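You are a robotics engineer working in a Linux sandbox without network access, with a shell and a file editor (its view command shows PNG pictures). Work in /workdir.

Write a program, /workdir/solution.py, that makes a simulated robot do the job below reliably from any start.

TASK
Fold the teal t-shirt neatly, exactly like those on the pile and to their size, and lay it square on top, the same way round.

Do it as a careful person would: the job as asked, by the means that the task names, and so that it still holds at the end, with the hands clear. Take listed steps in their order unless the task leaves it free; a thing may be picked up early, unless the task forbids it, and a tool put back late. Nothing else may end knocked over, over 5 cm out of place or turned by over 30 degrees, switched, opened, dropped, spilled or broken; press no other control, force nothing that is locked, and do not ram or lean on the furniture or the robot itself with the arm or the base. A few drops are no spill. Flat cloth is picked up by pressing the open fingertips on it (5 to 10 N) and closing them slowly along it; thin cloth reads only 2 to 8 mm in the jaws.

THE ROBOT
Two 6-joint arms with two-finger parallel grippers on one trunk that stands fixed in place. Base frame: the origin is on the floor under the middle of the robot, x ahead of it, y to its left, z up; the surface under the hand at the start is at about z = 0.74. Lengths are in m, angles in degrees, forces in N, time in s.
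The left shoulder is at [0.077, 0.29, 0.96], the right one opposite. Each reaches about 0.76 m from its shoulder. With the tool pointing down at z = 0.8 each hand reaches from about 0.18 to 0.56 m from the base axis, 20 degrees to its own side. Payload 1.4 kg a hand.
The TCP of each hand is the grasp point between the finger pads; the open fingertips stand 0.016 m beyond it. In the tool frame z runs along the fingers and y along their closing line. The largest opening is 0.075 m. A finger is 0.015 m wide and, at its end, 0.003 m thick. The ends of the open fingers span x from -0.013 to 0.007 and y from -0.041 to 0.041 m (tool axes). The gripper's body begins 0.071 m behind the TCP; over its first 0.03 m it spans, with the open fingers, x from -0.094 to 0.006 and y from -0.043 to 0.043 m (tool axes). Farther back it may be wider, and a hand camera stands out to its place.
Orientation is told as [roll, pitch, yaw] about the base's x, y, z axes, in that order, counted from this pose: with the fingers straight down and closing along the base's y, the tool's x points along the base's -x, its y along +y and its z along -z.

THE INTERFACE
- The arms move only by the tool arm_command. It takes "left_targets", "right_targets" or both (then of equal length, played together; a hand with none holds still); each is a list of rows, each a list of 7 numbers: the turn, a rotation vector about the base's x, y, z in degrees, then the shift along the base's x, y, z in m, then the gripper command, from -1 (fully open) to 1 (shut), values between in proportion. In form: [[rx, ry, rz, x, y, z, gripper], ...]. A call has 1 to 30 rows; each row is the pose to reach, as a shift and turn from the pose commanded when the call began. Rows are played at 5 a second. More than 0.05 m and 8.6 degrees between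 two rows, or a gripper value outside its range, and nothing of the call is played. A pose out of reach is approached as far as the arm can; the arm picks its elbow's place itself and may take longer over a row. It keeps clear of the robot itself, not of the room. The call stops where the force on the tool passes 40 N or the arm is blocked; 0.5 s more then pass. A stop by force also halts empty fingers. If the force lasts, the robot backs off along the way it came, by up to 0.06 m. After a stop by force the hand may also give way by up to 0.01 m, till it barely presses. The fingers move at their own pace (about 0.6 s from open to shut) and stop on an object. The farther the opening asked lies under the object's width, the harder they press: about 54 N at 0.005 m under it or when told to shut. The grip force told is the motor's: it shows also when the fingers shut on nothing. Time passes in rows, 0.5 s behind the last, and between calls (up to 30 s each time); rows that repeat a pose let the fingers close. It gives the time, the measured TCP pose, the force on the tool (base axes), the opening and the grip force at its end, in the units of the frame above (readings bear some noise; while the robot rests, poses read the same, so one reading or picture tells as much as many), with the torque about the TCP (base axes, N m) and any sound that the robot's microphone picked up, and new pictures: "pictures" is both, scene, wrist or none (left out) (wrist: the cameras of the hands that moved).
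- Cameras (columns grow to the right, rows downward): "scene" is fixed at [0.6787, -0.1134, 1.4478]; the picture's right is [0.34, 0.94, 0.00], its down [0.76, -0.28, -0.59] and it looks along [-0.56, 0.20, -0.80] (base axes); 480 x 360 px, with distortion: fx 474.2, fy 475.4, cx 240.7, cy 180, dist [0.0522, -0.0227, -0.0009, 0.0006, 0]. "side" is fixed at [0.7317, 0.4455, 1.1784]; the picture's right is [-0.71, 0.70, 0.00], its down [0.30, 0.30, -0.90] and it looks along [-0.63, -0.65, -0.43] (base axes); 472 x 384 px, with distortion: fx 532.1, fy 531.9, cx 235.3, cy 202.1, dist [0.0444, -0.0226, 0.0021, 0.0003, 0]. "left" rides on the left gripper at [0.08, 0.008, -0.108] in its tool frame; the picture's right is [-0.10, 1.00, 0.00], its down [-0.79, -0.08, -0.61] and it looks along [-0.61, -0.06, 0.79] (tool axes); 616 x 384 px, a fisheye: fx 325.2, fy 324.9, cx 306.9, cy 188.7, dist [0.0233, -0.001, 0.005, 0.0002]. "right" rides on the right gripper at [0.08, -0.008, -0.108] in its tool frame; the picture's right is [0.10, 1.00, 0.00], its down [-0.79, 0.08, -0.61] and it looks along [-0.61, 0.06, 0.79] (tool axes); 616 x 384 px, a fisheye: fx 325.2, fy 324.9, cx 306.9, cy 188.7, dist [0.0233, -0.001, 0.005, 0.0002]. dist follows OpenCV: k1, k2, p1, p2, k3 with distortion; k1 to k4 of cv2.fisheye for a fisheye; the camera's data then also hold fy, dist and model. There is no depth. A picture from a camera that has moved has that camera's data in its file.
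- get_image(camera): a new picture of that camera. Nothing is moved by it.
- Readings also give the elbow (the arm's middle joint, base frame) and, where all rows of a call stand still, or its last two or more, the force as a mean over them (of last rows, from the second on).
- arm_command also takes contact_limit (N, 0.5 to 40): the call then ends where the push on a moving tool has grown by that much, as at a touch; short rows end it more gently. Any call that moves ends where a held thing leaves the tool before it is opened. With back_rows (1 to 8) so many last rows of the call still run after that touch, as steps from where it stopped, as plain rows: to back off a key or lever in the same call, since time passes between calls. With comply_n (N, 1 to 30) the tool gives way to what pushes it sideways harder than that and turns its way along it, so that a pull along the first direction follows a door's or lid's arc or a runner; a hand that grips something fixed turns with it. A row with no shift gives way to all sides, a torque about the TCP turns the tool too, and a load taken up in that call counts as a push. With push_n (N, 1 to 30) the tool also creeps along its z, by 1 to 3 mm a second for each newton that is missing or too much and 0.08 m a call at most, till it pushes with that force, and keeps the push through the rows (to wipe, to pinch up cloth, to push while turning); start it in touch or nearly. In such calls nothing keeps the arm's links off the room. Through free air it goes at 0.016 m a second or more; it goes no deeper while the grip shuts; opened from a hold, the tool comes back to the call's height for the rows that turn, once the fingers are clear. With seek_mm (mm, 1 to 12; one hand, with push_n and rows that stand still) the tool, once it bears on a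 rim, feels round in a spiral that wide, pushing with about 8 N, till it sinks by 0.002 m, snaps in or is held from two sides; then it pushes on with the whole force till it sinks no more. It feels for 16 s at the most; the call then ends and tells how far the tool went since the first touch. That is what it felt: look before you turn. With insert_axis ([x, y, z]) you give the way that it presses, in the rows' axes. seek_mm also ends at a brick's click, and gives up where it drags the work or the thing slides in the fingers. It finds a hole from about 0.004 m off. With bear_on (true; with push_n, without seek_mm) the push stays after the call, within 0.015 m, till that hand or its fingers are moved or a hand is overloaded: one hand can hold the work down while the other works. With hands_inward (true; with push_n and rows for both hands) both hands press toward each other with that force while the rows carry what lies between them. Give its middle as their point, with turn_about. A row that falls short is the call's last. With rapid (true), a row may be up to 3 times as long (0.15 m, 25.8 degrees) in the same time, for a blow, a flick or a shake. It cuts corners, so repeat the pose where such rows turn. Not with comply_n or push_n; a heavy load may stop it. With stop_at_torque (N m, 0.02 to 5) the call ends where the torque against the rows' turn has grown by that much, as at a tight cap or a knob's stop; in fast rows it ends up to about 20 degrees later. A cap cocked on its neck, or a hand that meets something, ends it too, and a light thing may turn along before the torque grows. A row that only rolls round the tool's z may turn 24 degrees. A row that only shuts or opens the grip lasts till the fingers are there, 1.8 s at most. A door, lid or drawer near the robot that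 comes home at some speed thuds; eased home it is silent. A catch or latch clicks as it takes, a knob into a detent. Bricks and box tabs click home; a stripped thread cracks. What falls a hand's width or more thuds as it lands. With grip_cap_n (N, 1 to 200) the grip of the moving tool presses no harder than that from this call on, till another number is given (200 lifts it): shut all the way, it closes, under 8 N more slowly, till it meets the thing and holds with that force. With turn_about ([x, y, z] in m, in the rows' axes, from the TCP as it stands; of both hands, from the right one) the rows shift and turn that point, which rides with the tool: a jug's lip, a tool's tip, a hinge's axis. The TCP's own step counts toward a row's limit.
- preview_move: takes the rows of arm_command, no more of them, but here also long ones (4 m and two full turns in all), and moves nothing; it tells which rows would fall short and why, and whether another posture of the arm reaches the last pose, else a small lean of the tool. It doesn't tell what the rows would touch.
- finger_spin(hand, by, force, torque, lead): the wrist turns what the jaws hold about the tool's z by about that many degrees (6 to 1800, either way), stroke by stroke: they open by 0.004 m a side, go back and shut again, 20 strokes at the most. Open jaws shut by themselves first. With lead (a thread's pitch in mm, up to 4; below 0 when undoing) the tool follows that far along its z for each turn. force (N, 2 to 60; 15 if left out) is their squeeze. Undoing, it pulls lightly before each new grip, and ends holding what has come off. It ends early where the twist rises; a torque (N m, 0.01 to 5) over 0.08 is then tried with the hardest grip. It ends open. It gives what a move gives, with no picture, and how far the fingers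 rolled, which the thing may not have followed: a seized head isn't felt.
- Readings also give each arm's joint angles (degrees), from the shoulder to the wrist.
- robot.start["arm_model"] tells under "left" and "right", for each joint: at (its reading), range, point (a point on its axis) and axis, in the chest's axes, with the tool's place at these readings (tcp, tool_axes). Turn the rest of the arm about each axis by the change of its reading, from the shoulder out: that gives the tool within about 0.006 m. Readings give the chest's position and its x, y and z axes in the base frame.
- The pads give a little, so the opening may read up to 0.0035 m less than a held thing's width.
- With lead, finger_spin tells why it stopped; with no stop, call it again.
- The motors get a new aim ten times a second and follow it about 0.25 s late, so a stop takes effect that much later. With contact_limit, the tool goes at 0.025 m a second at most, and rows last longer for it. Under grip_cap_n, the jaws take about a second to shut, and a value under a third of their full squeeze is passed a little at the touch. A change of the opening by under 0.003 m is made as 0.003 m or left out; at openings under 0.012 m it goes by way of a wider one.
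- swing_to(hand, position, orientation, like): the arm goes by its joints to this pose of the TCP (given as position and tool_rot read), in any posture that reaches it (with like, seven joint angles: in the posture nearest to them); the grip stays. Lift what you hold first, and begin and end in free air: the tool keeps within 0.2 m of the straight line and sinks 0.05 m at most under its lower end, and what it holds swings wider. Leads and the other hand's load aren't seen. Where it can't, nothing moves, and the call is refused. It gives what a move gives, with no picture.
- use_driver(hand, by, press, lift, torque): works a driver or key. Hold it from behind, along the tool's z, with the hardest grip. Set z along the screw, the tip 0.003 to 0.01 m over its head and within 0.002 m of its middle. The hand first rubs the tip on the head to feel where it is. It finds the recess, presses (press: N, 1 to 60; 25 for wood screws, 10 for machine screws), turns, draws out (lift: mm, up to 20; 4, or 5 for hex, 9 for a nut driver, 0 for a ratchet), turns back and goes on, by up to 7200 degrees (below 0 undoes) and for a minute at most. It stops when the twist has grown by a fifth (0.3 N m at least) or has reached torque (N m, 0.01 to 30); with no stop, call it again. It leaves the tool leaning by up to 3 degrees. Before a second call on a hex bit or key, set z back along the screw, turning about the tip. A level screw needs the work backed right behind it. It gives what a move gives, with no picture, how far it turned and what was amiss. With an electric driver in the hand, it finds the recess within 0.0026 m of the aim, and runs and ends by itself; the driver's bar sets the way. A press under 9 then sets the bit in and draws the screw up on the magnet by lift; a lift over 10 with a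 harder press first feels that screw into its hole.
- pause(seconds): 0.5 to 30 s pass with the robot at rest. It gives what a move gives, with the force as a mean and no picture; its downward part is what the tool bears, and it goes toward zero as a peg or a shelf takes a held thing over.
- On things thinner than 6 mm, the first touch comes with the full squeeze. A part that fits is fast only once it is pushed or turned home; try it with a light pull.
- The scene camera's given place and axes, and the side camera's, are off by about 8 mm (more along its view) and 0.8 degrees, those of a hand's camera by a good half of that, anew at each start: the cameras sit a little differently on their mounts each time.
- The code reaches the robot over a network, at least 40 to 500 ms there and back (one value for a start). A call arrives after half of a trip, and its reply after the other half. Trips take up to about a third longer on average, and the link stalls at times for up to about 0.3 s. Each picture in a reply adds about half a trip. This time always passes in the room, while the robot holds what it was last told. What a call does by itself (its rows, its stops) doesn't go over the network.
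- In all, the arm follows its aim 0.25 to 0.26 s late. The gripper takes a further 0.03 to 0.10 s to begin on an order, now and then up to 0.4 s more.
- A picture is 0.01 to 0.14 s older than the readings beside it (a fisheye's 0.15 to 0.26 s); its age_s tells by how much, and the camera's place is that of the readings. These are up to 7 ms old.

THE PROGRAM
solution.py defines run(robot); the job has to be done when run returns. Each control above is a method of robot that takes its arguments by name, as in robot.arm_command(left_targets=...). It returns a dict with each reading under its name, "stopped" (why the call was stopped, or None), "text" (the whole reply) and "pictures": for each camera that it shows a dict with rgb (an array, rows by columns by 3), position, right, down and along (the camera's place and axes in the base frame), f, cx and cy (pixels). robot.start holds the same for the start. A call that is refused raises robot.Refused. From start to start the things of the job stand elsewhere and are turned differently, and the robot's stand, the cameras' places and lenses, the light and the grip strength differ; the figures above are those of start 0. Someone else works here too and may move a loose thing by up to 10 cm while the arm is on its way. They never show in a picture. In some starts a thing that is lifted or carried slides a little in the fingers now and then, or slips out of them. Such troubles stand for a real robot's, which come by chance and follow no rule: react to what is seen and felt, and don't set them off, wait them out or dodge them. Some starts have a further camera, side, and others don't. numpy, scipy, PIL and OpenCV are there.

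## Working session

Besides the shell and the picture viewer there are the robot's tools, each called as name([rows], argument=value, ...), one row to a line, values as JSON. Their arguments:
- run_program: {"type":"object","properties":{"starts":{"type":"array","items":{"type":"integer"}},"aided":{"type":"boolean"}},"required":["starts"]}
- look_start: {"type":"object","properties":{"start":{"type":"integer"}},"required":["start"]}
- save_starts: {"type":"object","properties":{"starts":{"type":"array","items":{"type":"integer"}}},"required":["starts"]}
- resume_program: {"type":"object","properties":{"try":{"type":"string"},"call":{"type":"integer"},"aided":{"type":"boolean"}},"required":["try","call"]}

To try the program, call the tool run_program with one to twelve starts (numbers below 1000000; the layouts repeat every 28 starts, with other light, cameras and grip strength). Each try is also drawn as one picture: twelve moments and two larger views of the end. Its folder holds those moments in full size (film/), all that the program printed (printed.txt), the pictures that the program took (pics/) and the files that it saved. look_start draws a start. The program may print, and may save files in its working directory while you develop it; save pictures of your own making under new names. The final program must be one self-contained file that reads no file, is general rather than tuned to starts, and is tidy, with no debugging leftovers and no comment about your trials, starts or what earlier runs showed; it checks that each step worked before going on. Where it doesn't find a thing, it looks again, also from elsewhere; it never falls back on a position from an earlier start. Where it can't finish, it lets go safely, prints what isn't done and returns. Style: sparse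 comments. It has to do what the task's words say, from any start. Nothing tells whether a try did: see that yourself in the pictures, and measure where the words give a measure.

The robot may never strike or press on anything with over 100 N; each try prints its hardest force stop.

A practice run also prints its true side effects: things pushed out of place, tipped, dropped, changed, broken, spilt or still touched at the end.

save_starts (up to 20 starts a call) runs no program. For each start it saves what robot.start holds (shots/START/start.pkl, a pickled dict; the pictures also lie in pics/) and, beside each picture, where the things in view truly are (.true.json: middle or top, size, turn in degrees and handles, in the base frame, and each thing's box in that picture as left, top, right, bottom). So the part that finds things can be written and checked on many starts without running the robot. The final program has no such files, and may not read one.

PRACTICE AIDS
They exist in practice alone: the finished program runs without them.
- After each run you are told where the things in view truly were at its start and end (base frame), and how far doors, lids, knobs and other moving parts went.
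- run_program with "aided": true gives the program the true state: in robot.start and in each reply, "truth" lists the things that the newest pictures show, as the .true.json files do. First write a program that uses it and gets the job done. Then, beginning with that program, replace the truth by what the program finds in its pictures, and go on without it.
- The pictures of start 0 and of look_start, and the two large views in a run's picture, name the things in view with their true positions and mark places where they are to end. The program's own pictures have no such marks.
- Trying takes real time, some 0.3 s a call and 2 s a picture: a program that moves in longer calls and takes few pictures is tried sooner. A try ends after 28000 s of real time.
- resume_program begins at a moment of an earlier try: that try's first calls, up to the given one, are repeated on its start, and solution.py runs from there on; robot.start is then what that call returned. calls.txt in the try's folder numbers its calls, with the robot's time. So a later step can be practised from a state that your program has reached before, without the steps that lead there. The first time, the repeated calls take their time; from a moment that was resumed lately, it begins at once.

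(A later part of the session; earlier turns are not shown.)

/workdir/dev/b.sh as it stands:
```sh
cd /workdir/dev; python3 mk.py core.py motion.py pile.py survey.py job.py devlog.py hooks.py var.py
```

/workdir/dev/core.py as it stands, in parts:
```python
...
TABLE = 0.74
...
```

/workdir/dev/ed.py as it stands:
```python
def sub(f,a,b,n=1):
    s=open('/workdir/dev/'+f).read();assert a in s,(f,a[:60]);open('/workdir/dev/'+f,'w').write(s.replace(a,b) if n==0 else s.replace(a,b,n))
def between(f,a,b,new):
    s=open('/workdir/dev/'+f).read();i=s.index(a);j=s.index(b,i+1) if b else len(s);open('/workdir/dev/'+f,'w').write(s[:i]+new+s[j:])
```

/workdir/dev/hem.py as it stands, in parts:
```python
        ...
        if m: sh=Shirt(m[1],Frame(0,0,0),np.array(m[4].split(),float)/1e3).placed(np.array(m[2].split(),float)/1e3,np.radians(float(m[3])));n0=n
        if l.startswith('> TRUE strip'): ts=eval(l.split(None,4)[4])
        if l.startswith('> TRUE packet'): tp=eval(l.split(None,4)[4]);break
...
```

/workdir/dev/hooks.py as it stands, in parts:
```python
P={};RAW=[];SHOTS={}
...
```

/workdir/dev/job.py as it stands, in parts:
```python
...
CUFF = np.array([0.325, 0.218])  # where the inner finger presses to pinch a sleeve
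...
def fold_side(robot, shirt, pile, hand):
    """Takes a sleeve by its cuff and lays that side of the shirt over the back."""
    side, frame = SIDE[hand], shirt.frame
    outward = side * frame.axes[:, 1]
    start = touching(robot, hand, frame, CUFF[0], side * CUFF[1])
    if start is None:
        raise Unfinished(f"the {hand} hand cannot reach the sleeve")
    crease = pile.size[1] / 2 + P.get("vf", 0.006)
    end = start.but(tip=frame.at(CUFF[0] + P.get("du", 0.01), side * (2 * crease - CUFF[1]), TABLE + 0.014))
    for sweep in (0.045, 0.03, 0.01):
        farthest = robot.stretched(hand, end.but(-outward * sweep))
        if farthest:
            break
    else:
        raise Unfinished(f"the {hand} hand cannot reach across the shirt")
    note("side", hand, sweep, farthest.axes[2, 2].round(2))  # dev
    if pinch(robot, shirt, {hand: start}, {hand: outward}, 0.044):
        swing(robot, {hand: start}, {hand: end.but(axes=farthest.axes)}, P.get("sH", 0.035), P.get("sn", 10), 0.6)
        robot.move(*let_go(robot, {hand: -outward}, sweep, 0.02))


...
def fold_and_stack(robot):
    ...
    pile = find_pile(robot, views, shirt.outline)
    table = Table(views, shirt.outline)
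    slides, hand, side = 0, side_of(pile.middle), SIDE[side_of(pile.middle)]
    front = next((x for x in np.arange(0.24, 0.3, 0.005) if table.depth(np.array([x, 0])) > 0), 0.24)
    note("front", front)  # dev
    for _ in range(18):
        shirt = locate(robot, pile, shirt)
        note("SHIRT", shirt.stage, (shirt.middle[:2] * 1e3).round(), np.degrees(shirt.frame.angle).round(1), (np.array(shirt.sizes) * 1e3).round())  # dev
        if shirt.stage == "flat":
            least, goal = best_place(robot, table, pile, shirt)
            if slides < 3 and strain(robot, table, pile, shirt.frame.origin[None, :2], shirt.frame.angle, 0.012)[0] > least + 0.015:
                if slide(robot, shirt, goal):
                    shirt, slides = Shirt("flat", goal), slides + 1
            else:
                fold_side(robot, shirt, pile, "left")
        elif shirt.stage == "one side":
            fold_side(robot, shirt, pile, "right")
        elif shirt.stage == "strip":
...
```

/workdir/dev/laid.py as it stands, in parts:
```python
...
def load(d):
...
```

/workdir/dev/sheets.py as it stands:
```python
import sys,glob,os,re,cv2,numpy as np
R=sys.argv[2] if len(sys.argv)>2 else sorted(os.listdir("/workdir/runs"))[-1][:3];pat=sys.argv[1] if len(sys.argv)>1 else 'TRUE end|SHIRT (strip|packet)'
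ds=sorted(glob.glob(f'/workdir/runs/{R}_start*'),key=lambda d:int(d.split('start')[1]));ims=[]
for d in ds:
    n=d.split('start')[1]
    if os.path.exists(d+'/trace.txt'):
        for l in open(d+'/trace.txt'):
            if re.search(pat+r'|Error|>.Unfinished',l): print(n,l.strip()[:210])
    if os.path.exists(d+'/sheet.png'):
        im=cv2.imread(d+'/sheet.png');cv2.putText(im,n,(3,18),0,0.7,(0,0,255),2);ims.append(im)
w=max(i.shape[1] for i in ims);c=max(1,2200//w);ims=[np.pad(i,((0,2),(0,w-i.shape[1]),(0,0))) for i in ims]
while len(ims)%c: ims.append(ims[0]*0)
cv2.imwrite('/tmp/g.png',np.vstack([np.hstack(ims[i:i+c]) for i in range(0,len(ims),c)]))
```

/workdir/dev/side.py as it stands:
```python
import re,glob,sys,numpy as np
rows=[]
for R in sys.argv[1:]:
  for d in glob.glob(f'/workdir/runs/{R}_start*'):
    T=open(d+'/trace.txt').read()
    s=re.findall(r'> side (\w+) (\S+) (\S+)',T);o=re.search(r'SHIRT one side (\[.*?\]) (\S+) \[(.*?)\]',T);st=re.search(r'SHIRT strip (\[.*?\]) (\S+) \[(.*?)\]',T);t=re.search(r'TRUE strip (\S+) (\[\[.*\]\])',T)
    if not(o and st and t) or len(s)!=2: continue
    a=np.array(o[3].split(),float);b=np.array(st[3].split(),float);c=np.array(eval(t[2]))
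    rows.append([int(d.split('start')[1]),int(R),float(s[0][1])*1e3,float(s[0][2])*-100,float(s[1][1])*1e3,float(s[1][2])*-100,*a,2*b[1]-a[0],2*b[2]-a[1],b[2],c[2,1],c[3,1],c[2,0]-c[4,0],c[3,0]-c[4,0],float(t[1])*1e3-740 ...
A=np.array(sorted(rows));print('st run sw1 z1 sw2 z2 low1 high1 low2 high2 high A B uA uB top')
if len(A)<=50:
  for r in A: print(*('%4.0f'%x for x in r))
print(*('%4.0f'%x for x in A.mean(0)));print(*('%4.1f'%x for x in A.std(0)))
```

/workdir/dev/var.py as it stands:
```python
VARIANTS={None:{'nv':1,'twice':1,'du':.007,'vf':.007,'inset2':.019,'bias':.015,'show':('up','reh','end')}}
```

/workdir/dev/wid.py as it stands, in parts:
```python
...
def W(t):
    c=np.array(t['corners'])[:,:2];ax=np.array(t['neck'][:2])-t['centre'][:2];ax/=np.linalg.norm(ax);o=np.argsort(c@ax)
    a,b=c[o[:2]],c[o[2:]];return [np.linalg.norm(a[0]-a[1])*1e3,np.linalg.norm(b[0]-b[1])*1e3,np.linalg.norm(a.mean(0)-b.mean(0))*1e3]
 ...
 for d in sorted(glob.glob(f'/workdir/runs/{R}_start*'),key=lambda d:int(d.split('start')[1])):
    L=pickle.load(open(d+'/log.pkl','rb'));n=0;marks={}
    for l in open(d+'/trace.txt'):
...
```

run_program(starts=[2,3,4,6,7,9,11,15,16,19,22,24], aided=true)

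```text
start 2: the program ran to its end; ended at 345 s after 116 calls; force stops 0; side effects: none; picture: runs/043_start2/film.png
truly, at the start (base frame, m): teal t-shirt middle [0.555, 0.153, 0.742], its own corners (two of the hem, then the upper outer ends) [[0.351, -0.046, 0.742], [0.301, 0.283, 0.742], [0.631, 0.419, 0.743], [0.706, -0.08, 0.743]], the middle of its top edge [0.756, 0.183, 0.742], 100% lying open; folded teal t-shirt middle [0.562, -0.273, 0.792], turned -106.0 degrees; folded teal t-shirt middle [0.571, -0.281, 0.771], turned -105.0 degrees; folded teal t-shirt middle [0.566, -0.273, 0.75], turned -107.0 degrees
truly, at the end (base frame, m): teal t-shirt middle [0.586, -0.283, 0.812], its own corners (two of the hem, then the upper outer ends) [[0.724, -0.252, 0.791], [0.667, -0.327, 0.808], [0.622, -0.304, 0.816], [0.665, -0.173, 0.746]], the middle of its top edge [0.666, -0.334, 0.838], 30% lying open; folded teal t-shirt middle [0.562, -0.273, 0.792], turned -105.0 degrees; folded teal t-shirt middle [0.57, -0.282, 0.771], turned -104.0 degrees; folded teal t-shirt middle [0.566, -0.273, 0.75], turned -107.0 degrees
<run_path>.Unfinished: the shirt lies 9 cm out of line with the pile

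start 3: the program ran to its end; ended at 316 s after 117 calls; force stops 0; side effects: none; picture: runs/043_start3/film.png
truly, at the start (base frame, m): teal t-shirt middle [0.432, 0.071, 0.742], its own corners (two of the hem, then the upper outer ends) [[0.187, -0.075, 0.742], [0.215, 0.257, 0.742], [0.568, 0.313, 0.743], [0.525, -0.19, 0.743]], the middle of its top edge [0.634, 0.054, 0.742], 100% lying open; folded teal t-shirt middle [0.345, -0.4, 0.792], turned -115.0 degrees; folded teal t-shirt middle [0.351, -0.403, 0.771], turned -114.0 degrees; folded teal t-shirt middle [0.348, -0.394, 0.75], turned -117.0 degrees
truly, at the end (base frame, m): teal t-shirt middle [0.339, -0.395, 0.82], its own corners (two of the hem, then the upper outer ends) [[0.425, -0.44, 0.816], [0.408, -0.449, 0.817], [0.392, -0.376, 0.822], [0.354, -0.464, 0.808]], the middle of its top edge [0.435, -0.458, 0.831], 25% lying open; folded teal t-shirt middle [0.345, -0.4, 0.792], turned -115.0 degrees; folded teal t-shirt middle [0.351, -0.403, 0.771], turned -114.0 degrees; folded teal t-shirt middle [0.348, -0.394, 0.75], turned -117.0 degrees

start 4: the program ran to its end; ended at 317 s after 116 calls; force stops 0; side effects: none; picture: runs/043_start4/film.png
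truly, at the start (base frame, m): teal t-shirt middle [0.507, 0.106, 0.742], its own corners (two of the hem, then the upper outer ends) [[0.258, -0.033, 0.742], [0.296, 0.298, 0.742], [0.65, 0.344, 0.743], [0.592, -0.158, 0.743]], the middle of its top edge [0.709, 0.083, 0.742], 100% lying open; folded teal t-shirt middle [0.398, -0.348, 0.792], turned -78.0 degrees; folded teal t-shirt middle [0.41, -0.343, 0.771], turned -77.0 degrees; folded teal t-shirt middle [0.403, -0.338, 0.75], turned -79.0 degrees
truly, at the end (base frame, m): teal t-shirt middle [0.384, -0.353, 0.82], its own corners (two of the hem, then the upper outer ends) [[0.464, -0.283, 0.808], [0.493, -0.392, 0.81], [0.452, -0.33, 0.816], [0.44, -0.356, 0.822]], the middle of its top edge [0.491, -0.332, 0.804], 28% lying open; folded teal t-shirt middle [0.398, -0.348, 0.792], turned -78.0 degrees; folded teal t-shirt middle [0.41, -0.343, 0.771], turned -77.0 degrees; folded teal t-shirt middle [0.403, -0.338, 0.75], turned -79.0 degrees

start 6: the program ran to its end; ended at 302 s after 108 calls; force stops 0; side effects: none; picture: runs/043_start6/film.png
truly, at the start (base frame, m): teal t-shirt middle [0.513, -0.094, 0.742], its own corners (two of the hem, then the upper outer ends) [[0.283, -0.263, 0.742], [0.28, 0.07, 0.742], [0.625, 0.16, 0.743], [0.631, -0.345, 0.743]], the middle of its top edge [0.716, -0.092, 0.742], 100% lying open; folded teal t-shirt middle [0.525, -0.467, 0.792], turned -84.0 degrees
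truly, at the end (base frame, m): teal t-shirt middle [0.519, -0.465, 0.818], its own corners (two of the hem, then the upper outer ends) [[0.622, -0.445, 0.812], [0.629, -0.474, 0.814], [0.556, -0.451, 0.825], [0.569, -0.5, 0.817]], the middle of its top edge [0.62, -0.464, 0.832], 25% lying open; folded teal t-shirt middle [0.525, -0.467, 0.792], turned -84.0 degrees; folded teal t-shirt middle [0.538, -0.463, 0.771], turned -83.0 degrees; folded teal t-shirt middle [0.531, -0.46, 0.75], turned -86.0 degrees

start 7: the program ran to its end; ended at 314 s after 109 calls; force stops 0; side effects: none; picture: runs/043_start7/film.png
truly, at the start (base frame, m): teal t-shirt middle [0.464, 0.094, 0.742], its own corners (two of the hem, then the upper outer ends) [[0.279, -0.124, 0.742], [0.199, 0.199, 0.742], [0.515, 0.366, 0.743], [0.636, -0.124, 0.743]], the middle of its top edge [0.661, 0.142, 0.742], 100% lying open; folded teal t-shirt middle [0.432, -0.331, 0.792], turned -116.0 degrees; folded teal t-shirt middle [0.438, -0.333, 0.771], turned -114.0 degrees; folded teal t-shirt middle [0.435, -0.325, 0.75], turned -117.0 degrees
truly, at the end (base frame, m): teal t-shirt middle [0.426, -0.318, 0.819], its own corners (two of the hem, then the upper outer ends) [[0.534, -0.355, 0.817], [0.504, -0.365, 0.807], [0.476, -0.332, 0.832], [0.428, -0.388, 0.811]], the middle of its top edge [0.518, -0.364, 0.813], 25% lying open; folded teal t-shirt middle [0.432, -0.331, 0.792], turned -116.0 degrees; folded teal t-shirt middle [0.438, -0.333, 0.771], turned -114.0 degrees; folded teal t-shirt middle [0.435, -0.325, 0.75], turned -117.0 degrees

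start 9: the program ran to its end; ended at 336 s after 109 calls; force stops 0; side effects: none; picture: runs/043_start9/film.png
truly, at the start (base frame, m): teal t-shirt middle [0.464, 0.131, 0.742], its own corners (two of the hem, then the upper outer ends) [[0.25, -0.057, 0.742], [0.218, 0.275, 0.742], [0.554, 0.394, 0.743], [0.603, -0.109, 0.743]], the middle of its top edge [0.666, 0.151, 0.742], 100% lying open; folded teal t-shirt middle [0.523, -0.334, 0.792], turned -98.0 degrees; folded teal t-shirt middle [0.533, -0.343, 0.771], turned -97.0 degrees; folded teal t-shirt middle [0.527, -0.338, 0.75], turned -100.0 degrees
truly, at the end (base frame, m): teal t-shirt middle [0.512, -0.33, 0.819], its own corners (two of the hem, then the upper outer ends) [[0.636, -0.297, 0.813], [0.605, -0.359, 0.804], [0.573, -0.32, 0.829], [0.559, -0.385, 0.818]], the middle of its top edge [0.611, -0.351, 0.808], 25% lying open; folded teal t-shirt middle [0.523, -0.334, 0.792], turned -98.0 degrees; folded teal t-shirt middle [0.533, -0.343, 0.771], turned -97.0 degrees; folded teal t-shirt middle [0.527, -0.338, 0.75], turned -100.0 degrees

start 11: the program ran to its end; ended at 295 s after 109 calls; force stops 0; side effects: none; picture: runs/043_start11/film.png
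truly, at the start (base frame, m): teal t-shirt middle [0.457, 0.138, 0.742], its own corners (two of the hem, then the upper outer ends) [[0.275, -0.081, 0.742], [0.191, 0.241, 0.742], [0.504, 0.412, 0.743], [0.632, -0.077, 0.743]], the middle of its top edge [0.653, 0.19, 0.742], 100% lying open; folded teal t-shirt middle [0.4, -0.312, 0.792], turned -107.0 degrees; folded teal t-shirt middle [0.408, -0.32, 0.771], turned -106.0 degrees; folded teal t-shirt middle [0.404, -0.312, 0.75], turned -108.0 degrees
truly, at the end (base frame, m): teal t-shirt middle [0.398, -0.311, 0.819], its own corners (two of the hem, then the upper outer ends) [[0.513, -0.312, 0.818], [0.48, -0.349, 0.81], [0.463, -0.307, 0.837], [0.429, -0.354, 0.812]], the middle of its top edge [0.494, -0.354, 0.816], 27% lying open; folded teal t-shirt middle [0.399, -0.312, 0.792], turned -107.0 degrees; folded teal t-shirt middle [0.408, -0.32, 0.771], turned -106.0 degrees; folded teal t-shirt middle [0.403, -0.312, 0.75], turned -108.0 degrees

start 15: the program ran to its end; ended at 295 s after 102 calls; force stops 0; side effects: none; picture: runs/043_start15/film.png
truly, at the start (base frame, m): teal t-shirt middle [0.476, 0.078, 0.742], its own corners (two of the hem, then the upper outer ends) [[0.213, -0.033, 0.742], [0.288, 0.292, 0.742], [0.645, 0.298, 0.743], [0.531, -0.194, 0.743]], the middle of its top edge [0.674, 0.032, 0.742], 100% lying open; folded teal t-shirt middle [0.399, -0.346, 0.792], turned -87.0 degrees; folded teal t-shirt middle [0.412, -0.344, 0.771], turned -86.0 degrees; folded teal t-shirt middle [0.406, -0.341, 0.75], turned -88.0 degrees
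truly, at the end (base frame, m): teal t-shirt middle [0.39, -0.341, 0.816], its own corners (two of the hem, then the upper outer ends) [[0.496, -0.288, 0.809], [0.507, -0.37, 0.816], [0.453, -0.322, 0.822], [0.445, -0.362, 0.811]], the middle of its top edge [0.495, -0.345, 0.813], 28% lying open; folded teal t-shirt middle [0.399, -0.346, 0.792], turned -87.0 degrees; folded teal t-shirt middle [0.412, -0.344, 0.771], turned -86.0 degrees; folded teal t-shirt middle [0.406, -0.341, 0.75], turned -88.0 degrees

start 16: the program ran to its end; ended at 309 s after 108 calls; force stops 0; side effects: none; picture: runs/043_start16/film.png
truly, at the start (base frame, m): teal t-shirt middle [0.574, 0.123, 0.742], its own corners (two of the hem, then the upper outer ends) [[0.373, -0.08, 0.742], [0.318, 0.249, 0.742], [0.646, 0.391, 0.743], [0.729, -0.107, 0.743]], the middle of its top edge [0.774, 0.156, 0.742], 100% lying open; folded teal t-shirt middle [0.559, -0.318, 0.792], turned -67.0 degrees
truly, at the end (base frame, m): teal t-shirt middle [0.548, -0.32, 0.818], its own corners (two of the hem, then the upper outer ends) [[0.609, -0.224, 0.811], [0.644, -0.311, 0.81], [0.593, -0.269, 0.827], [0.608, -0.285, 0.81]], the middle of its top edge [0.655, -0.288, 0.804], 29% lying open; folded teal t-shirt middle [0.559, -0.318, 0.792], turned -67.0 degrees; folded teal t-shirt middle [0.569, -0.32, 0.771], turned -66.0 degrees; folded teal t-shirt middle [0.562, -0.315, 0.75], turned -68.0 degrees

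start 19: the program ran to its end; ended at 345 s after 109 calls; force stops 0; side effects: none; picture: runs/043_start19/film.png
truly, at the start (base frame, m): teal t-shirt middle [0.486, -0.007, 0.742], its own corners (two of the hem, then the upper outer ends) [[0.239, -0.149, 0.742], [0.273, 0.182, 0.742], [0.626, 0.233, 0.743], [0.575, -0.27, 0.743]], the middle of its top edge [0.688, -0.027, 0.742], 100% lying open; folded teal t-shirt middle [0.295, -0.397, 0.792], turned -90.0 degrees; folded teal t-shirt middle [0.308, -0.398, 0.771], turned -89.0 degrees; folded teal t-shirt middle [0.3, -0.395, 0.75], turned -91.0 degrees
truly, at the end (base frame, m): teal t-shirt middle [0.281, -0.389, 0.816], its own corners (two of the hem, then the upper outer ends) [[0.379, -0.361, 0.815], [0.39, -0.383, 0.814], [0.317, -0.374, 0.823], [0.33, -0.447, 0.814]], the middle of its top edge [0.39, -0.387, 0.817], 25% lying open; folded teal t-shirt middle [0.295, -0.397, 0.792], turned -90.0 degrees; folded teal t-shirt middle [0.308, -0.398, 0.771], turned -89.0 degrees; folded teal t-shirt middle [0.3, -0.395, 0.75], turned -91.0 degrees

start 22: the program ran to its end; ended at 297 s after 109 calls; force stops 0; side effects: none; picture: runs/043_start22/film.png
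truly, at the start (base frame, m): teal t-shirt middle [0.519, 0.052, 0.742], its own corners (two of the hem, then the upper outer ends) [[0.304, -0.134, 0.742], [0.274, 0.197, 0.742], [0.609, 0.313, 0.743], [0.656, -0.189, 0.743]], the middle of its top edge [0.721, 0.071, 0.742], 100% lying open; folded teal t-shirt middle [0.488, -0.308, 0.792], turned -85.0 degrees; folded teal t-shirt middle [0.5, -0.304, 0.771], turned -84.0 degrees; folded teal t-shirt middle [0.494, -0.301, 0.75], turned -87.0 degrees
truly, at the end (base frame, m): teal t-shirt middle [0.473, -0.302, 0.816], its own corners (two of the hem, then the upper outer ends) [[0.58, -0.295, 0.816], [0.586, -0.304, 0.821], [0.507, -0.28, 0.826], [0.502, -0.367, 0.813]], the middle of its top edge [0.578, -0.293, 0.82], 23% lying open; folded teal t-shirt middle [0.488, -0.308, 0.792], turned -85.0 degrees; folded teal t-shirt middle [0.5, -0.304, 0.771], turned -84.0 degrees; folded teal t-shirt middle [0.494, -0.301, 0.75], turned -87.0 degrees

start 24: the program ran to its end; ended at 298 s after 109 calls; force stops 0; side effects: none; picture: runs/043_start24/film.png
truly, at the start (base frame, m): teal t-shirt middle [0.49, 0.125, 0.742], its own corners (two of the hem, then the upper outer ends) [[0.265, -0.05, 0.742], [0.252, 0.283, 0.742], [0.595, 0.382, 0.743], [0.614, -0.123, 0.743]], the middle of its top edge [0.693, 0.133, 0.742], 100% lying open; folded teal t-shirt middle [0.476, -0.351, 0.792], turned -117.0 degrees; folded teal t-shirt middle [0.483, -0.353, 0.771], turned -116.0 degrees; folded teal t-shirt middle [0.479, -0.345, 0.75], turned -119.0 degrees
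truly, at the end (base frame, m): teal t-shirt middle [0.465, -0.345, 0.818], its own corners (two of the hem, then the upper outer ends) [[0.555, -0.384, 0.813], [0.545, -0.392, 0.807], [0.531, -0.348, 0.821], [0.486, -0.414, 0.815]], the middle of its top edge [0.563, -0.396, 0.812], 26% lying open; folded teal t-shirt middle [0.476, -0.351, 0.792], turned -117.0 degrees; folded teal t-shirt middle [0.483, -0.353, 0.771], turned -116.0 degrees; folded teal t-shirt middle [0.479, -0.345, 0.75], turned -119.0 degrees
```

```bash
cd /workdir/dev; python3 score.py; python3 wid.py; python3 sheets.py 'xxx'
```

```text
   2 neck 116 -32 hd -13 pr -20 wid 198 182 over  16  20 fold  -92 hem  35 th 43 dr 16. -5.0 19. -7.8 off 0.086  Unfinished: the shirt lies 9 cm out of line with the pile
   3 neck 106 -15 hd  -1 pr  -4 wid 151 142 over -16 -22 fold -110 hem -17 th 48 dr -4. -3.4 -2. -3.2 off 0.02  
   4 neck  94  -4 hd  -1 pr  -2 wid 168 200 over   2   8 fold -113 hem -10 th 43 dr 2. -1.5 2. -1.3 off 0.013  
   6 neck  95  -7 hd   0 pr   0 wid 163 186 over   2  -4 fold  -99 hem   8 th 48 dr 1. -1.4 -1. 0.4 off 0.004  
   7 neck  92   8 hd  -2 pr  -2 wid 158 163 over  -4 -16 fold -107 hem  10 th 47 dr -4. -5.4 -5. -5.3 off 0.011  
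   9 neck  90  -5 hd  -4 pr  -2 wid 141 179 over -12   2 fold -116 hem  17 th 45 dr -1. -3.3 -2. -2.9 off 0.016  
  11 neck 103 -12 hd  -6 pr  -6 wid 164 184 over  -4   8 fold -107 hem   6 th 49 dr -5. -4.1 -5. -4.1 off 0.025 [-1. -0.] 
  15 neck  96  -4 hd  -3 pr  -4 wid 158 215 over  10  16 fold -107 hem  11 th 35 dr -3. -1.1 -6. 0.8 off 0.017  
  16 neck 100 -10 hd   2 pr  -4 wid 153 217 over  14  14 fold -114 hem -17 th 38 dr -4. 2.2 -2. 1.5 off 0.02  
  19 neck  95  10 hd   5 pr   2 wid 157 182 over  10 -14 fold -114 hem   0 th 39 dr -8. 3.3 -10. 4.1 off 0.008  
  22 neck  91   7 hd   0 pr  -2 wid 150 170 over  -4 -16 fold -111 hem   7 th 40 dr -0. -0.9 -2. -0.2 off 0.012  
  24 neck  98  -1 hd  -1 pr   0 wid 147 184 over  -4  -2 fold -110 hem -13 th 39 dr -3. -2.6 -2. -4.5 off 0.004  
mean neck  98.0 -5.4 hd -2.1 pr -3.7 wid 159 183 over   0   0 fold -108 hem   3 th 42
sd   neck   7.1 11.0 hd  4.2 pr  5.3 wid  13  19 over   9  13 fold    6 hem  14 th  4
   2 177 181 196 | 173 195 193 | 237 242 139 | 236 191 152
   3 164 163 209 | 158 158 204 | 148 144 206 | 152 142 209
   4 178 180 209 | 170 183 207 | 159 188 207 | 168 200 196
   6 172 172 192 | 164 175 195 | 152 180 192 | 163 186 182
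   7 166 172 200 | 160 167 190 | 150 172 194 | 158 163 196
   9 155 162 200 | 143 177 200 | 131 186 195 | 141 180 199
  11 178 181 203 | 165 189 199 | 159 202 198 | 165 184 193
  15 166 182 197 | 160 185 197 | 147 230 184 | 157 215 189
  16 177 180 205 | 165 200 198 | 145 207 204 | 155 217 189
  19 166 171 200 | 159 167 199 | 155 172 196 | 157 183 192
  22 155 163 193 | 150 182 180 | 138 163 190 | 149 170 196
  24 155 175 202 | 145 175 198 | 129 173 208 | 147 184 199
mean 168 174 201 | 159 179 197 | 154 188 193 | 162 185 191
 std   9   7   5 |   9  12   7 |  27  27  18 |  23  20  13
2 <run_path>.Unfinished: the shirt lies 9 cm out of line with the pile
```

View /tmp/g.png

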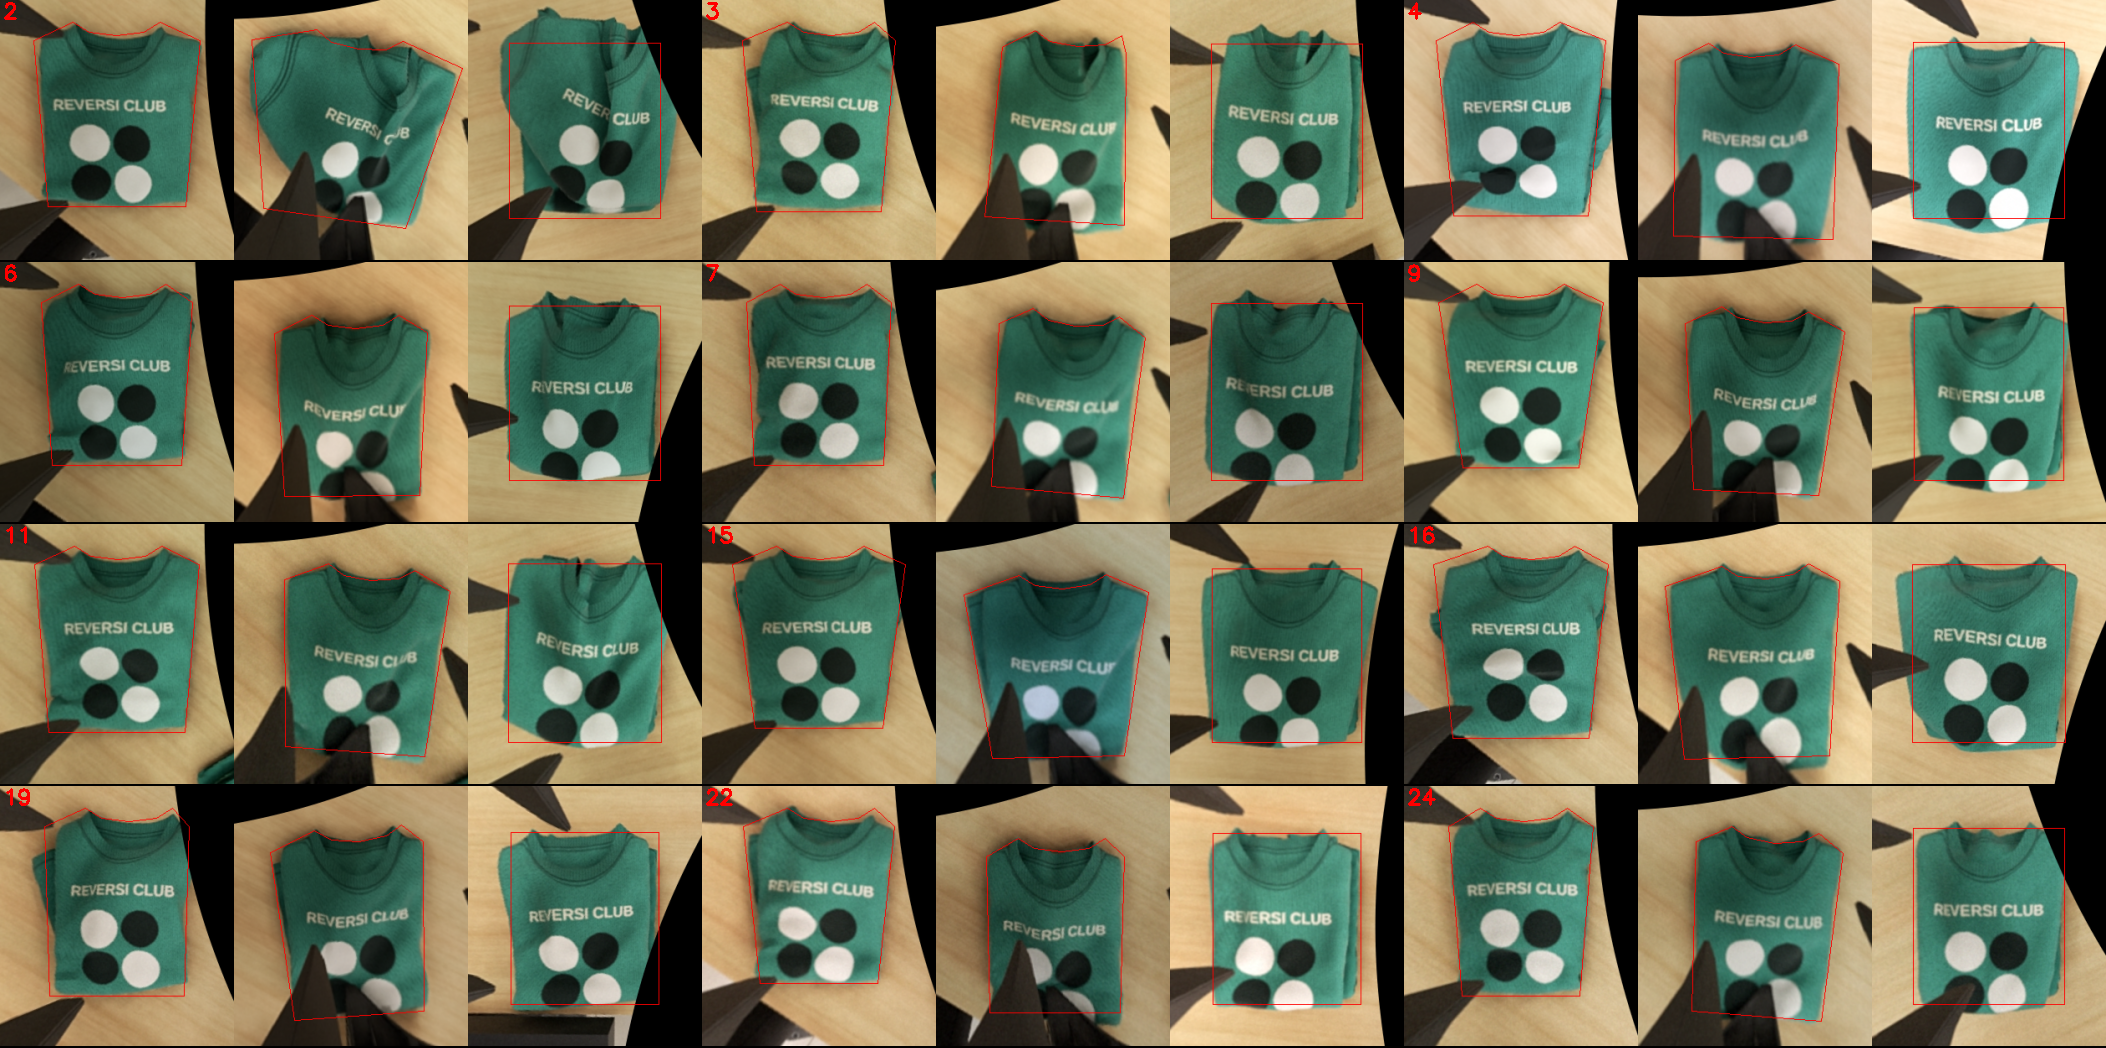

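```bash
cd /workdir/dev; cat > /tmp/t.py <<'E'
import re,glob,numpy as np
A=[]
for d in sorted(glob.glob('/workdir/runs/038_start*')):
    T=open(d+'/trace.txt').read();h=re.search(r'SPY hang tip \[(.*?)\] w (\S+) c,neck (\[\[.*?\]\]) cor (\[\[.*\]\])',T)
    m=re.search(r'TRUE end top (\S+) c (\[.*?\]) neck (\[.*?\]) cor (\[\[.*?\]\])',T);ck=re.search(r'CHECK (\S+) \S+ .* (\S+) (\S+)',T);pe=re.search(r'PILE err \[(.*?)\] (\S+)',T)
    c=np.array(eval(h[4]),float);o=np.argsort(c[:,2]);lo,hi=(c[k][np.argsort(c[k][:,1])] for k in(o[:2],o[2:]));cn=np.array(eval(h[3]))
    e=np.array(eval(m[4]),float);o=np.argsort(e[:,0]);a,b=e[o[:2]],e[o[2:]]
    A.append([int(d.split('start')[1]),lo[:,1].mean(),hi[:,1].mean(),cn[0,1],cn[1,1],np.degrees(np.arctan2(lo[1,0]-lo[0,0],lo[1,1]-lo[0,1])),np.degrees(np.arctan2(lo[1,2]-lo[0,2],lo[1,1]-lo[0,1])),lo[1,1]-lo[0,1],b[:,1].mean(),a[:,1].mean(),eval(m[3])[1],float(ck[2]),abs(b[0,1]-b[1,1])])
A=np.array(A);np.set_printoptions(suppress=True,linewidth=200,precision=2)
print('st  low  high centre neck twist roll wid | shoulders fold neck print wid')
for r in A: print(*('%4.0f'%x for x in r))
print(np.corrcoef(A[:,1:].T)[7:,:7])
E
python3 /tmp/t.py
```

```text
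st  low  high centre neck twist roll wid | shoulders fold neck print wid
   0   -4   -8   -5  -10   -5   -2  165    4   -2    1    0  183
  11   29   14   25   19   -4    3  170  -10    1  -18   -4  191
  15  -18   -2   -5  -16    7   -4  162  -12    0  -13   -6  201
  21  -18   -1   -7  -33    8   -6  162  -12   -2  -16   -6  192
  22  -20   -0   -7  -12    8   -1  158   -3    2   -1   -2  172
  23   -4  -12  -10  -11    2    5  152    6   -3    6    2  183
  24   -2   11    7   -6    5    0  171  -20   10  -24  -10  180
   3   24   24   19   33   -3    3  151    9   -4   17    6  172
   4  -34   -5   -9  -39   15   -6  159  -20    6  -27   -8  195
   6  -10  -12  -11  -17   -1   -1  153    7    2   -3   -2  172
   7   23   16   16   20    1    3  158    0    6   -1   -2  165
   9   17   18   16    9   -2    0  158  -10    0  -10   -2  169
[[ 0.35 -0.12 -0.02  0.42 -0.63  0.55 -0.65]
 [-0.15  0.12  0.07 -0.14  0.41 -0.13  0.43]
 [ 0.37  0.07  0.07  0.51 -0.54  0.57 -0.69]
 [ 0.47  0.14  0.19  0.56 -0.61  0.62 -0.68]
 [-0.49 -0.38 -0.33 -0.55  0.46 -0.56  0.42]]
```

```bash
cd /workdir/dev; cp old/job_042.py job.py; cat > /tmp/e.py <<'E'
from ed import *
sub('job.py','side * (2 * crease - CUFF[1]), TABLE + 0.014))','side * (2 * crease - CUFF[1]), TABLE + (P.get("z1", 0.014) if hand == "left" else P.get("z2", 0.014))))')
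sub('job.py','        if shirt.stage == "flat":\n            least','        if shirt.stage == P.get("stop"):  # dev\n            return  # dev\n        if shirt.stage == "flat":\n            least')
E
PYTHONPATH=. python3 /tmp/e.py; echo "VARIANTS={None:{'stop':'strip','z1':.018,'z2':.032,'show':('one side','strip')}}" > var.py; ./b.sh
```

```text
46 keys
```

run_program(starts=[0,2,3,4,8,10,11,15,22,25], aided=true)

```text
start 0: the program ran to its end; ended at 111 s after 44 calls; force stops 0; side effects: none; picture: runs/044_start0/film.png
truly, at the start (base frame, m): teal t-shirt middle [0.448, 0.027, 0.742], its own corners (two of the hem, then the upper outer ends) [[0.228, -0.154, 0.742], [0.206, 0.178, 0.742], [0.545, 0.287, 0.743], [0.58, -0.217, 0.743]], the middle of its top edge [0.65, 0.041, 0.742], 100% lying open; folded teal t-shirt middle [0.368, -0.428, 0.792], turned -64.0 degrees; folded teal t-shirt middle [0.378, -0.43, 0.771], turned -63.0 degrees; folded teal t-shirt middle [0.37, -0.428, 0.75], turned -66.0 degrees
truly, at the end (base frame, m): teal t-shirt middle [0.482, 0.023, 0.749], its own corners (two of the hem, then the upper outer ends) [[0.266, -0.044, 0.751], [0.263, 0.078, 0.757], [0.604, 0.009, 0.749], [0.599, 0.091, 0.764]], the middle of its top edge [0.677, 0.026, 0.742], 45% lying open; folded teal t-shirt middle [0.368, -0.428, 0.792], turned -64.0 degrees; folded teal t-shirt middle [0.378, -0.43, 0.771], turned -63.0 degrees; folded teal t-shirt middle [0.37, -0.428, 0.75], turned -66.0 degrees

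start 2: the program ran to its end; ended at 132 s after 50 calls; force stops 0; side effects: none; picture: runs/044_start2/film.png
truly, at the start (base frame, m): teal t-shirt middle [0.555, 0.153, 0.742], its own corners (two of the hem, then the upper outer ends) [[0.351, -0.046, 0.742], [0.301, 0.283, 0.742], [0.631, 0.419, 0.743], [0.706, -0.08, 0.743]], the middle of its top edge [0.756, 0.183, 0.742], 100% lying open; folded teal t-shirt middle [0.562, -0.273, 0.792], turned -106.0 degrees; folded teal t-shirt middle [0.571, -0.281, 0.771], turned -105.0 degrees; folded teal t-shirt middle [0.566, -0.273, 0.75], turned -107.0 degrees
truly, at the end (base frame, m): teal t-shirt middle [0.516, 0.148, 0.748], its own corners (two of the hem, then the upper outer ends) [[0.294, 0.103, 0.746], [0.296, 0.202, 0.746], [0.624, 0.144, 0.756], [0.626, 0.216, 0.766]], the middle of its top edge [0.711, 0.139, 0.742], 47% lying open; folded teal t-shirt middle [0.562, -0.273, 0.792], turned -106.0 degrees; folded teal t-shirt middle [0.571, -0.281, 0.771], turned -105.0 degrees; folded teal t-shirt middle [0.566, -0.273, 0.75], turned -107.0 degrees

start 3: the program ran to its end; ended at 99 s after 43 calls; force stops 0; side effects: none; picture: runs/044_start3/film.png
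truly, at the start (base frame, m): teal t-shirt middle [0.432, 0.071, 0.742], its own corners (two of the hem, then the upper outer ends) [[0.187, -0.075, 0.742], [0.215, 0.257, 0.742], [0.568, 0.313, 0.743], [0.525, -0.19, 0.743]], the middle of its top edge [0.634, 0.054, 0.742], 100% lying open; folded teal t-shirt middle [0.345, -0.4, 0.792], turned -115.0 degrees; folded teal t-shirt middle [0.351, -0.403, 0.771], turned -114.0 degrees; folded teal t-shirt middle [0.348, -0.394, 0.75], turned -117.0 degrees
truly, at the end (base frame, m): teal t-shirt middle [0.471, 0.047, 0.748], its own corners (two of the hem, then the upper outer ends) [[0.242, 0.051, 0.748], [0.257, 0.118, 0.746], [0.573, -0.002, 0.759], [0.577, 0.103, 0.774]], the middle of its top edge [0.667, 0.029, 0.742], 46% lying open; folded teal t-shirt middle [0.345, -0.4, 0.792], turned -115.0 degrees; folded teal t-shirt middle [0.351, -0.403, 0.771], turned -114.0 degrees; folded teal t-shirt middle [0.348, -0.394, 0.75], turned -117.0 degrees

start 4: the program ran to its end; ended at 101 s after 43 calls; force stops 0; side effects: none; picture: runs/044_start4/film.png
truly, at the start (base frame, m): teal t-shirt middle [0.507, 0.106, 0.742], its own corners (two of the hem, then the upper outer ends) [[0.258, -0.033, 0.742], [0.296, 0.298, 0.742], [0.65, 0.344, 0.743], [0.592, -0.158, 0.743]], the middle of its top edge [0.709, 0.083, 0.742], 100% lying open; folded teal t-shirt middle [0.398, -0.348, 0.792], turned -78.0 degrees; folded teal t-shirt middle [0.41, -0.343, 0.771], turned -77.0 degrees; folded teal t-shirt middle [0.403, -0.338, 0.75], turned -79.0 degrees
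truly, at the end (base frame, m): teal t-shirt middle [0.489, 0.061, 0.748], its own corners (two of the hem, then the upper outer ends) [[0.262, 0.042, 0.747], [0.272, 0.132, 0.748], [0.605, 0.05, 0.759], [0.597, 0.094, 0.774]], the middle of its top edge [0.685, 0.055, 0.742], 50% lying open; folded teal t-shirt middle [0.398, -0.348, 0.792], turned -78.0 degrees; folded teal t-shirt middle [0.41, -0.343, 0.771], turned -77.0 degrees; folded teal t-shirt middle [0.403, -0.338, 0.75], turned -79.0 degrees

start 8: the program ran to its end; ended at 105 s after 44 calls; force stops 0; side effects: none; picture: runs/044_start8/film.png
truly, at the start (base frame, m): teal t-shirt middle [0.537, 0.097, 0.742], its own corners (two of the hem, then the upper outer ends) [[0.326, -0.095, 0.742], [0.288, 0.236, 0.742], [0.623, 0.36, 0.743], [0.68, -0.141, 0.743]], the middle of its top edge [0.739, 0.12, 0.742], 100% lying open; folded teal t-shirt middle [0.505, -0.303, 0.792], turned -98.0 degrees; folded teal t-shirt middle [0.515, -0.312, 0.771], turned -97.0 degrees; folded teal t-shirt middle [0.509, -0.308, 0.75], turned -100.0 degrees
truly, at the end (base frame, m): teal t-shirt middle [0.489, 0.09, 0.748], its own corners (two of the hem, then the upper outer ends) [[0.269, 0.039, 0.746], [0.28, 0.159, 0.75], [0.598, 0.067, 0.749], [0.585, 0.127, 0.777]], the middle of its top edge [0.685, 0.084, 0.742], 48% lying open; folded teal t-shirt middle [0.505, -0.303, 0.792], turned -98.0 degrees; folded teal t-shirt middle [0.515, -0.312, 0.771], turned -97.0 degrees; folded teal t-shirt middle [0.509, -0.308, 0.75], turned -100.0 degrees

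start 10: the program ran to its end; ended at 93 s after 38 calls; force stops 0; side effects: none; picture: runs/044_start10/film.png
truly, at the start (base frame, m): teal t-shirt middle [0.484, 0.074, 0.742], its own corners (two of the hem, then the upper outer ends) [[0.213, -0.015, 0.742], [0.313, 0.302, 0.742], [0.669, 0.28, 0.743], [0.517, -0.201, 0.743]], the middle of its top edge [0.677, 0.013, 0.742], 100% lying open; folded teal t-shirt middle [0.34, -0.431, 0.792], turned -76.0 degrees; folded teal t-shirt middle [0.351, -0.427, 0.771], turned -75.0 degrees; folded teal t-shirt middle [0.344, -0.422, 0.75], turned -77.0 degrees
truly, at the end (base frame, m): teal t-shirt middle [0.493, 0.079, 0.748], its own corners (two of the hem, then the upper outer ends) [[0.271, 0.126, 0.747], [0.308, 0.207, 0.75], [0.592, 0.044, 0.758], [0.621, 0.099, 0.761]], the middle of its top edge [0.679, 0.018, 0.742], 49% lying open; folded teal t-shirt middle [0.34, -0.431, 0.792], turned -76.0 degrees; folded teal t-shirt middle [0.351, -0.427, 0.771], turned -75.0 degrees; folded teal t-shirt middle [0.344, -0.422, 0.75], turned -77.0 degrees

start 11: the program ran to its end; ended at 101 s after 43 calls; force stops 0; side effects: none; picture: runs/044_start11/film.png
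truly, at the start (base frame, m): teal t-shirt middle [0.457, 0.138, 0.742], its own corners (two of the hem, then the upper outer ends) [[0.275, -0.081, 0.742], [0.191, 0.241, 0.742], [0.504, 0.412, 0.743], [0.632, -0.077, 0.743]], the middle of its top edge [0.653, 0.19, 0.742], 100% lying open; folded teal t-shirt middle [0.4, -0.312, 0.792], turned -107.0 degrees; folded teal t-shirt middle [0.408, -0.32, 0.771], turned -106.0 degrees; folded teal t-shirt middle [0.404, -0.312, 0.75], turned -108.0 degrees
truly, at the end (base frame, m): teal t-shirt middle [0.479, 0.096, 0.748], its own corners (two of the hem, then the upper outer ends) [[0.262, 0.034, 0.746], [0.256, 0.158, 0.746], [0.591, 0.082, 0.762], [0.594, 0.122, 0.772]], the middle of its top edge [0.675, 0.113, 0.742], 50% lying open; folded teal t-shirt middle [0.4, -0.312, 0.792], turned -107.0 degrees; folded teal t-shirt middle [0.408, -0.32, 0.771], turned -106.0 degrees; folded teal t-shirt middle [0.404, -0.312, 0.75], turned -108.0 degrees

start 15: the program ran to its end; ended at 93 s after 37 calls; force stops 0; side effects: none; picture: runs/044_start15/film.png
truly, at the start (base frame, m): teal t-shirt middle [0.476, 0.078, 0.742], its own corners (two of the hem, then the upper outer ends) [[0.213, -0.033, 0.742], [0.288, 0.292, 0.742], [0.645, 0.298, 0.743], [0.531, -0.194, 0.743]], the middle of its top edge [0.674, 0.032, 0.742], 100% lying open; folded teal t-shirt middle [0.399, -0.346, 0.792], turned -87.0 degrees; folded teal t-shirt middle [0.412, -0.344, 0.771], turned -86.0 degrees; folded teal t-shirt middle [0.406, -0.341, 0.75], turned -88.0 degrees
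truly, at the end (base frame, m): teal t-shirt middle [0.485, 0.078, 0.748], its own corners (two of the hem, then the upper outer ends) [[0.268, 0.141, 0.747], [0.288, 0.195, 0.753], [0.591, 0.03, 0.759], [0.614, 0.102, 0.761]], the middle of its top edge [0.674, 0.028, 0.742], 49% lying open; folded teal t-shirt middle [0.399, -0.346, 0.792], turned -87.0 degrees; folded teal t-shirt middle [0.412, -0.344, 0.771], turned -86.0 degrees; folded teal t-shirt middle [0.406, -0.341, 0.75], turned -88.0 degrees

start 22: the program ran to its end; ended at 102 s after 44 calls; force stops 0; side effects: none; picture: runs/044_start22/film.png
truly, at the start (base frame, m): teal t-shirt middle [0.519, 0.052, 0.742], its own corners (two of the hem, then the upper outer ends) [[0.304, -0.134, 0.742], [0.274, 0.197, 0.742], [0.609, 0.313, 0.743], [0.656, -0.189, 0.743]], the middle of its top edge [0.721, 0.071, 0.742], 100% lying open; folded teal t-shirt middle [0.488, -0.308, 0.792], turned -85.0 degrees; folded teal t-shirt middle [0.5, -0.304, 0.771], turned -84.0 degrees; folded teal t-shirt middle [0.494, -0.301, 0.75], turned -87.0 degrees
truly, at the end (base frame, m): teal t-shirt middle [0.514, 0.08, 0.748], its own corners (two of the hem, then the upper outer ends) [[0.291, 0.076, 0.746], [0.3, 0.153, 0.752], [0.627, 0.063, 0.754], [0.624, 0.113, 0.774]], the middle of its top edge [0.709, 0.073, 0.742], 47% lying open; folded teal t-shirt middle [0.488, -0.308, 0.792], turned -85.0 degrees; folded teal t-shirt middle [0.5, -0.304, 0.771], turned -84.0 degrees; folded teal t-shirt middle [0.494, -0.301, 0.75], turned -87.0 degrees

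start 25: the program ran to its end; ended at 115 s after 44 calls; force stops 0; side effects: none; picture: runs/044_start25/film.png
truly, at the start (base frame, m): teal t-shirt middle [0.423, -0.094, 0.742], its own corners (two of the hem, then the upper outer ends) [[0.223, -0.298, 0.742], [0.167, 0.031, 0.742], [0.493, 0.174, 0.743], [0.579, -0.323, 0.743]], the middle of its top edge [0.623, -0.06, 0.742], 100% lying open; folded teal t-shirt middle [0.469, -0.533, 0.792], turned -109.0 degrees; folded teal t-shirt middle [0.477, -0.54, 0.771], turned -107.0 degrees; folded teal t-shirt middle [0.472, -0.531, 0.75], turned -110.0 degrees
truly, at the end (base frame, m): teal t-shirt middle [0.476, -0.035, 0.748], its own corners (two of the hem, then the upper outer ends) [[0.25, -0.071, 0.747], [0.257, 0.023, 0.753], [0.593, -0.045, 0.754], [0.587, 0.02, 0.767]], the middle of its top edge [0.672, -0.027, 0.742], 50% lying open; folded teal t-shirt middle [0.469, -0.533, 0.792], turned -109.0 degrees; folded teal t-shirt middle [0.477, -0.54, 0.771], turned -107.0 degrees; folded teal t-shirt middle [0.472, -0.531, 0.75], turned -110.0 degrees
```

```bash
cd /workdir/dev; python3 side.py 044; python3 sheets.py 'xxx'; cat > sw.py <<'E'
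import pickle,glob,sys,re,os,numpy as np,collections
src=open('/workdir/dev/wid.py').read();exec(src[src.index('def W'):src.index('for R in')])
D=collections.defaultdict(dict)
for R in sys.argv[1:]:
 for d in glob.glob(f'/workdir/runs/{R}_start*'):
    L=pickle.load(open(d+'/log.pkl','rb'));n=0
    for l in open(d+'/trace.txt'):
        m=re.match(r'#(\d+)',l)
        if m: n=int(m[1])
        if l.startswith('> TRUE strip'):
            t=next((t for _,_,r in L[n::-1] for t in r.get('truth') or [] if t['name']=='teal t-shirt'));D[int(d.split('start')[1])][R]=W(t)[:2];break
for k in sorted(D):
    if sys.argv[1] in D[k]: print('%3d'%k,*('%3.0f/%3.0f'%tuple(D[k][R]) if R in D[k] else '       ' for R in sys.argv[1:]))
for R in sys.argv[1:]: a=np.array([v[R] for v in D.values() if R in v]);print(R,a.mean(0).round(),a.std(0).round(1))
E
python3 sw.py 044 037 038 039 040 041
```

```text
st run sw1 z1 sw2 z2 low1 high1 low2 high2 high A B uA uB top
   0   44   45   82   45   76   68   87   72   87   87  -14   68  -73  -77   29
   2   44   45   82   45   34   78   94   70   84   89    0   72  -87  -85   35
   3   44   45   87   45   73   83   88   77   74   81  -38   68  -93  -93   34
   4   44   45   90   45   63   70   91   88   89   90   -7   36  -80  -88   34
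   8   44   45   90   45   59   70   88   84   86   87  -12   48  -86 -101   37
  10   44   45   87   45   65   76   88   80   88   88    1   63  -90  -80   27
  11   44   45   94   45   59   78   81   80  107   94   -3   37  -83  -81   32
  15   44   45   89   45   68   78   90   74   90   90  -16   60  -81  -77   28
  22   44   45   82   45   51   76   86   76   90   88  -15   35  -81  -87   34
  25   44   45   76   45   85   77   87   87   91   89  -17   48  -80  -83   27
  10   44   45   86   45   63   75   88   79   89   88  -12   54  -83  -85   32
 8.0  0.0  0.0  5.0  0.0 13.4  4.4  3.2  5.8  7.7  3.1 10.7 13.7  5.5  7.1  3.5
  0 137/169 147/161 150/170                 160/169
  2 144/177 163/183                 165/181        
  3 154/162 151/163 152/163 137/165 186/146        
  4 156/181         150/180 146/188 153/179        
  8 147/170                                 135/160
 10 147/176 154/171                         146/170
 11 152/183 173/189 166/171 164/188 147/177        
 15 146/179         152/181 159/173                
 22 146/171         147/159         143/167        
 25 159/181                 163/182 162/179        
044 [149. 175.] [6.2 6.3]
037 [152. 173.] [9.3 8.5]
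038 [152. 173.] [6.4 7.4]
039 [153. 177.] [10.9  8.1]
040 [157. 173.] [12.6  9.4]
041 [150. 172.] [10.4  5.9]
```

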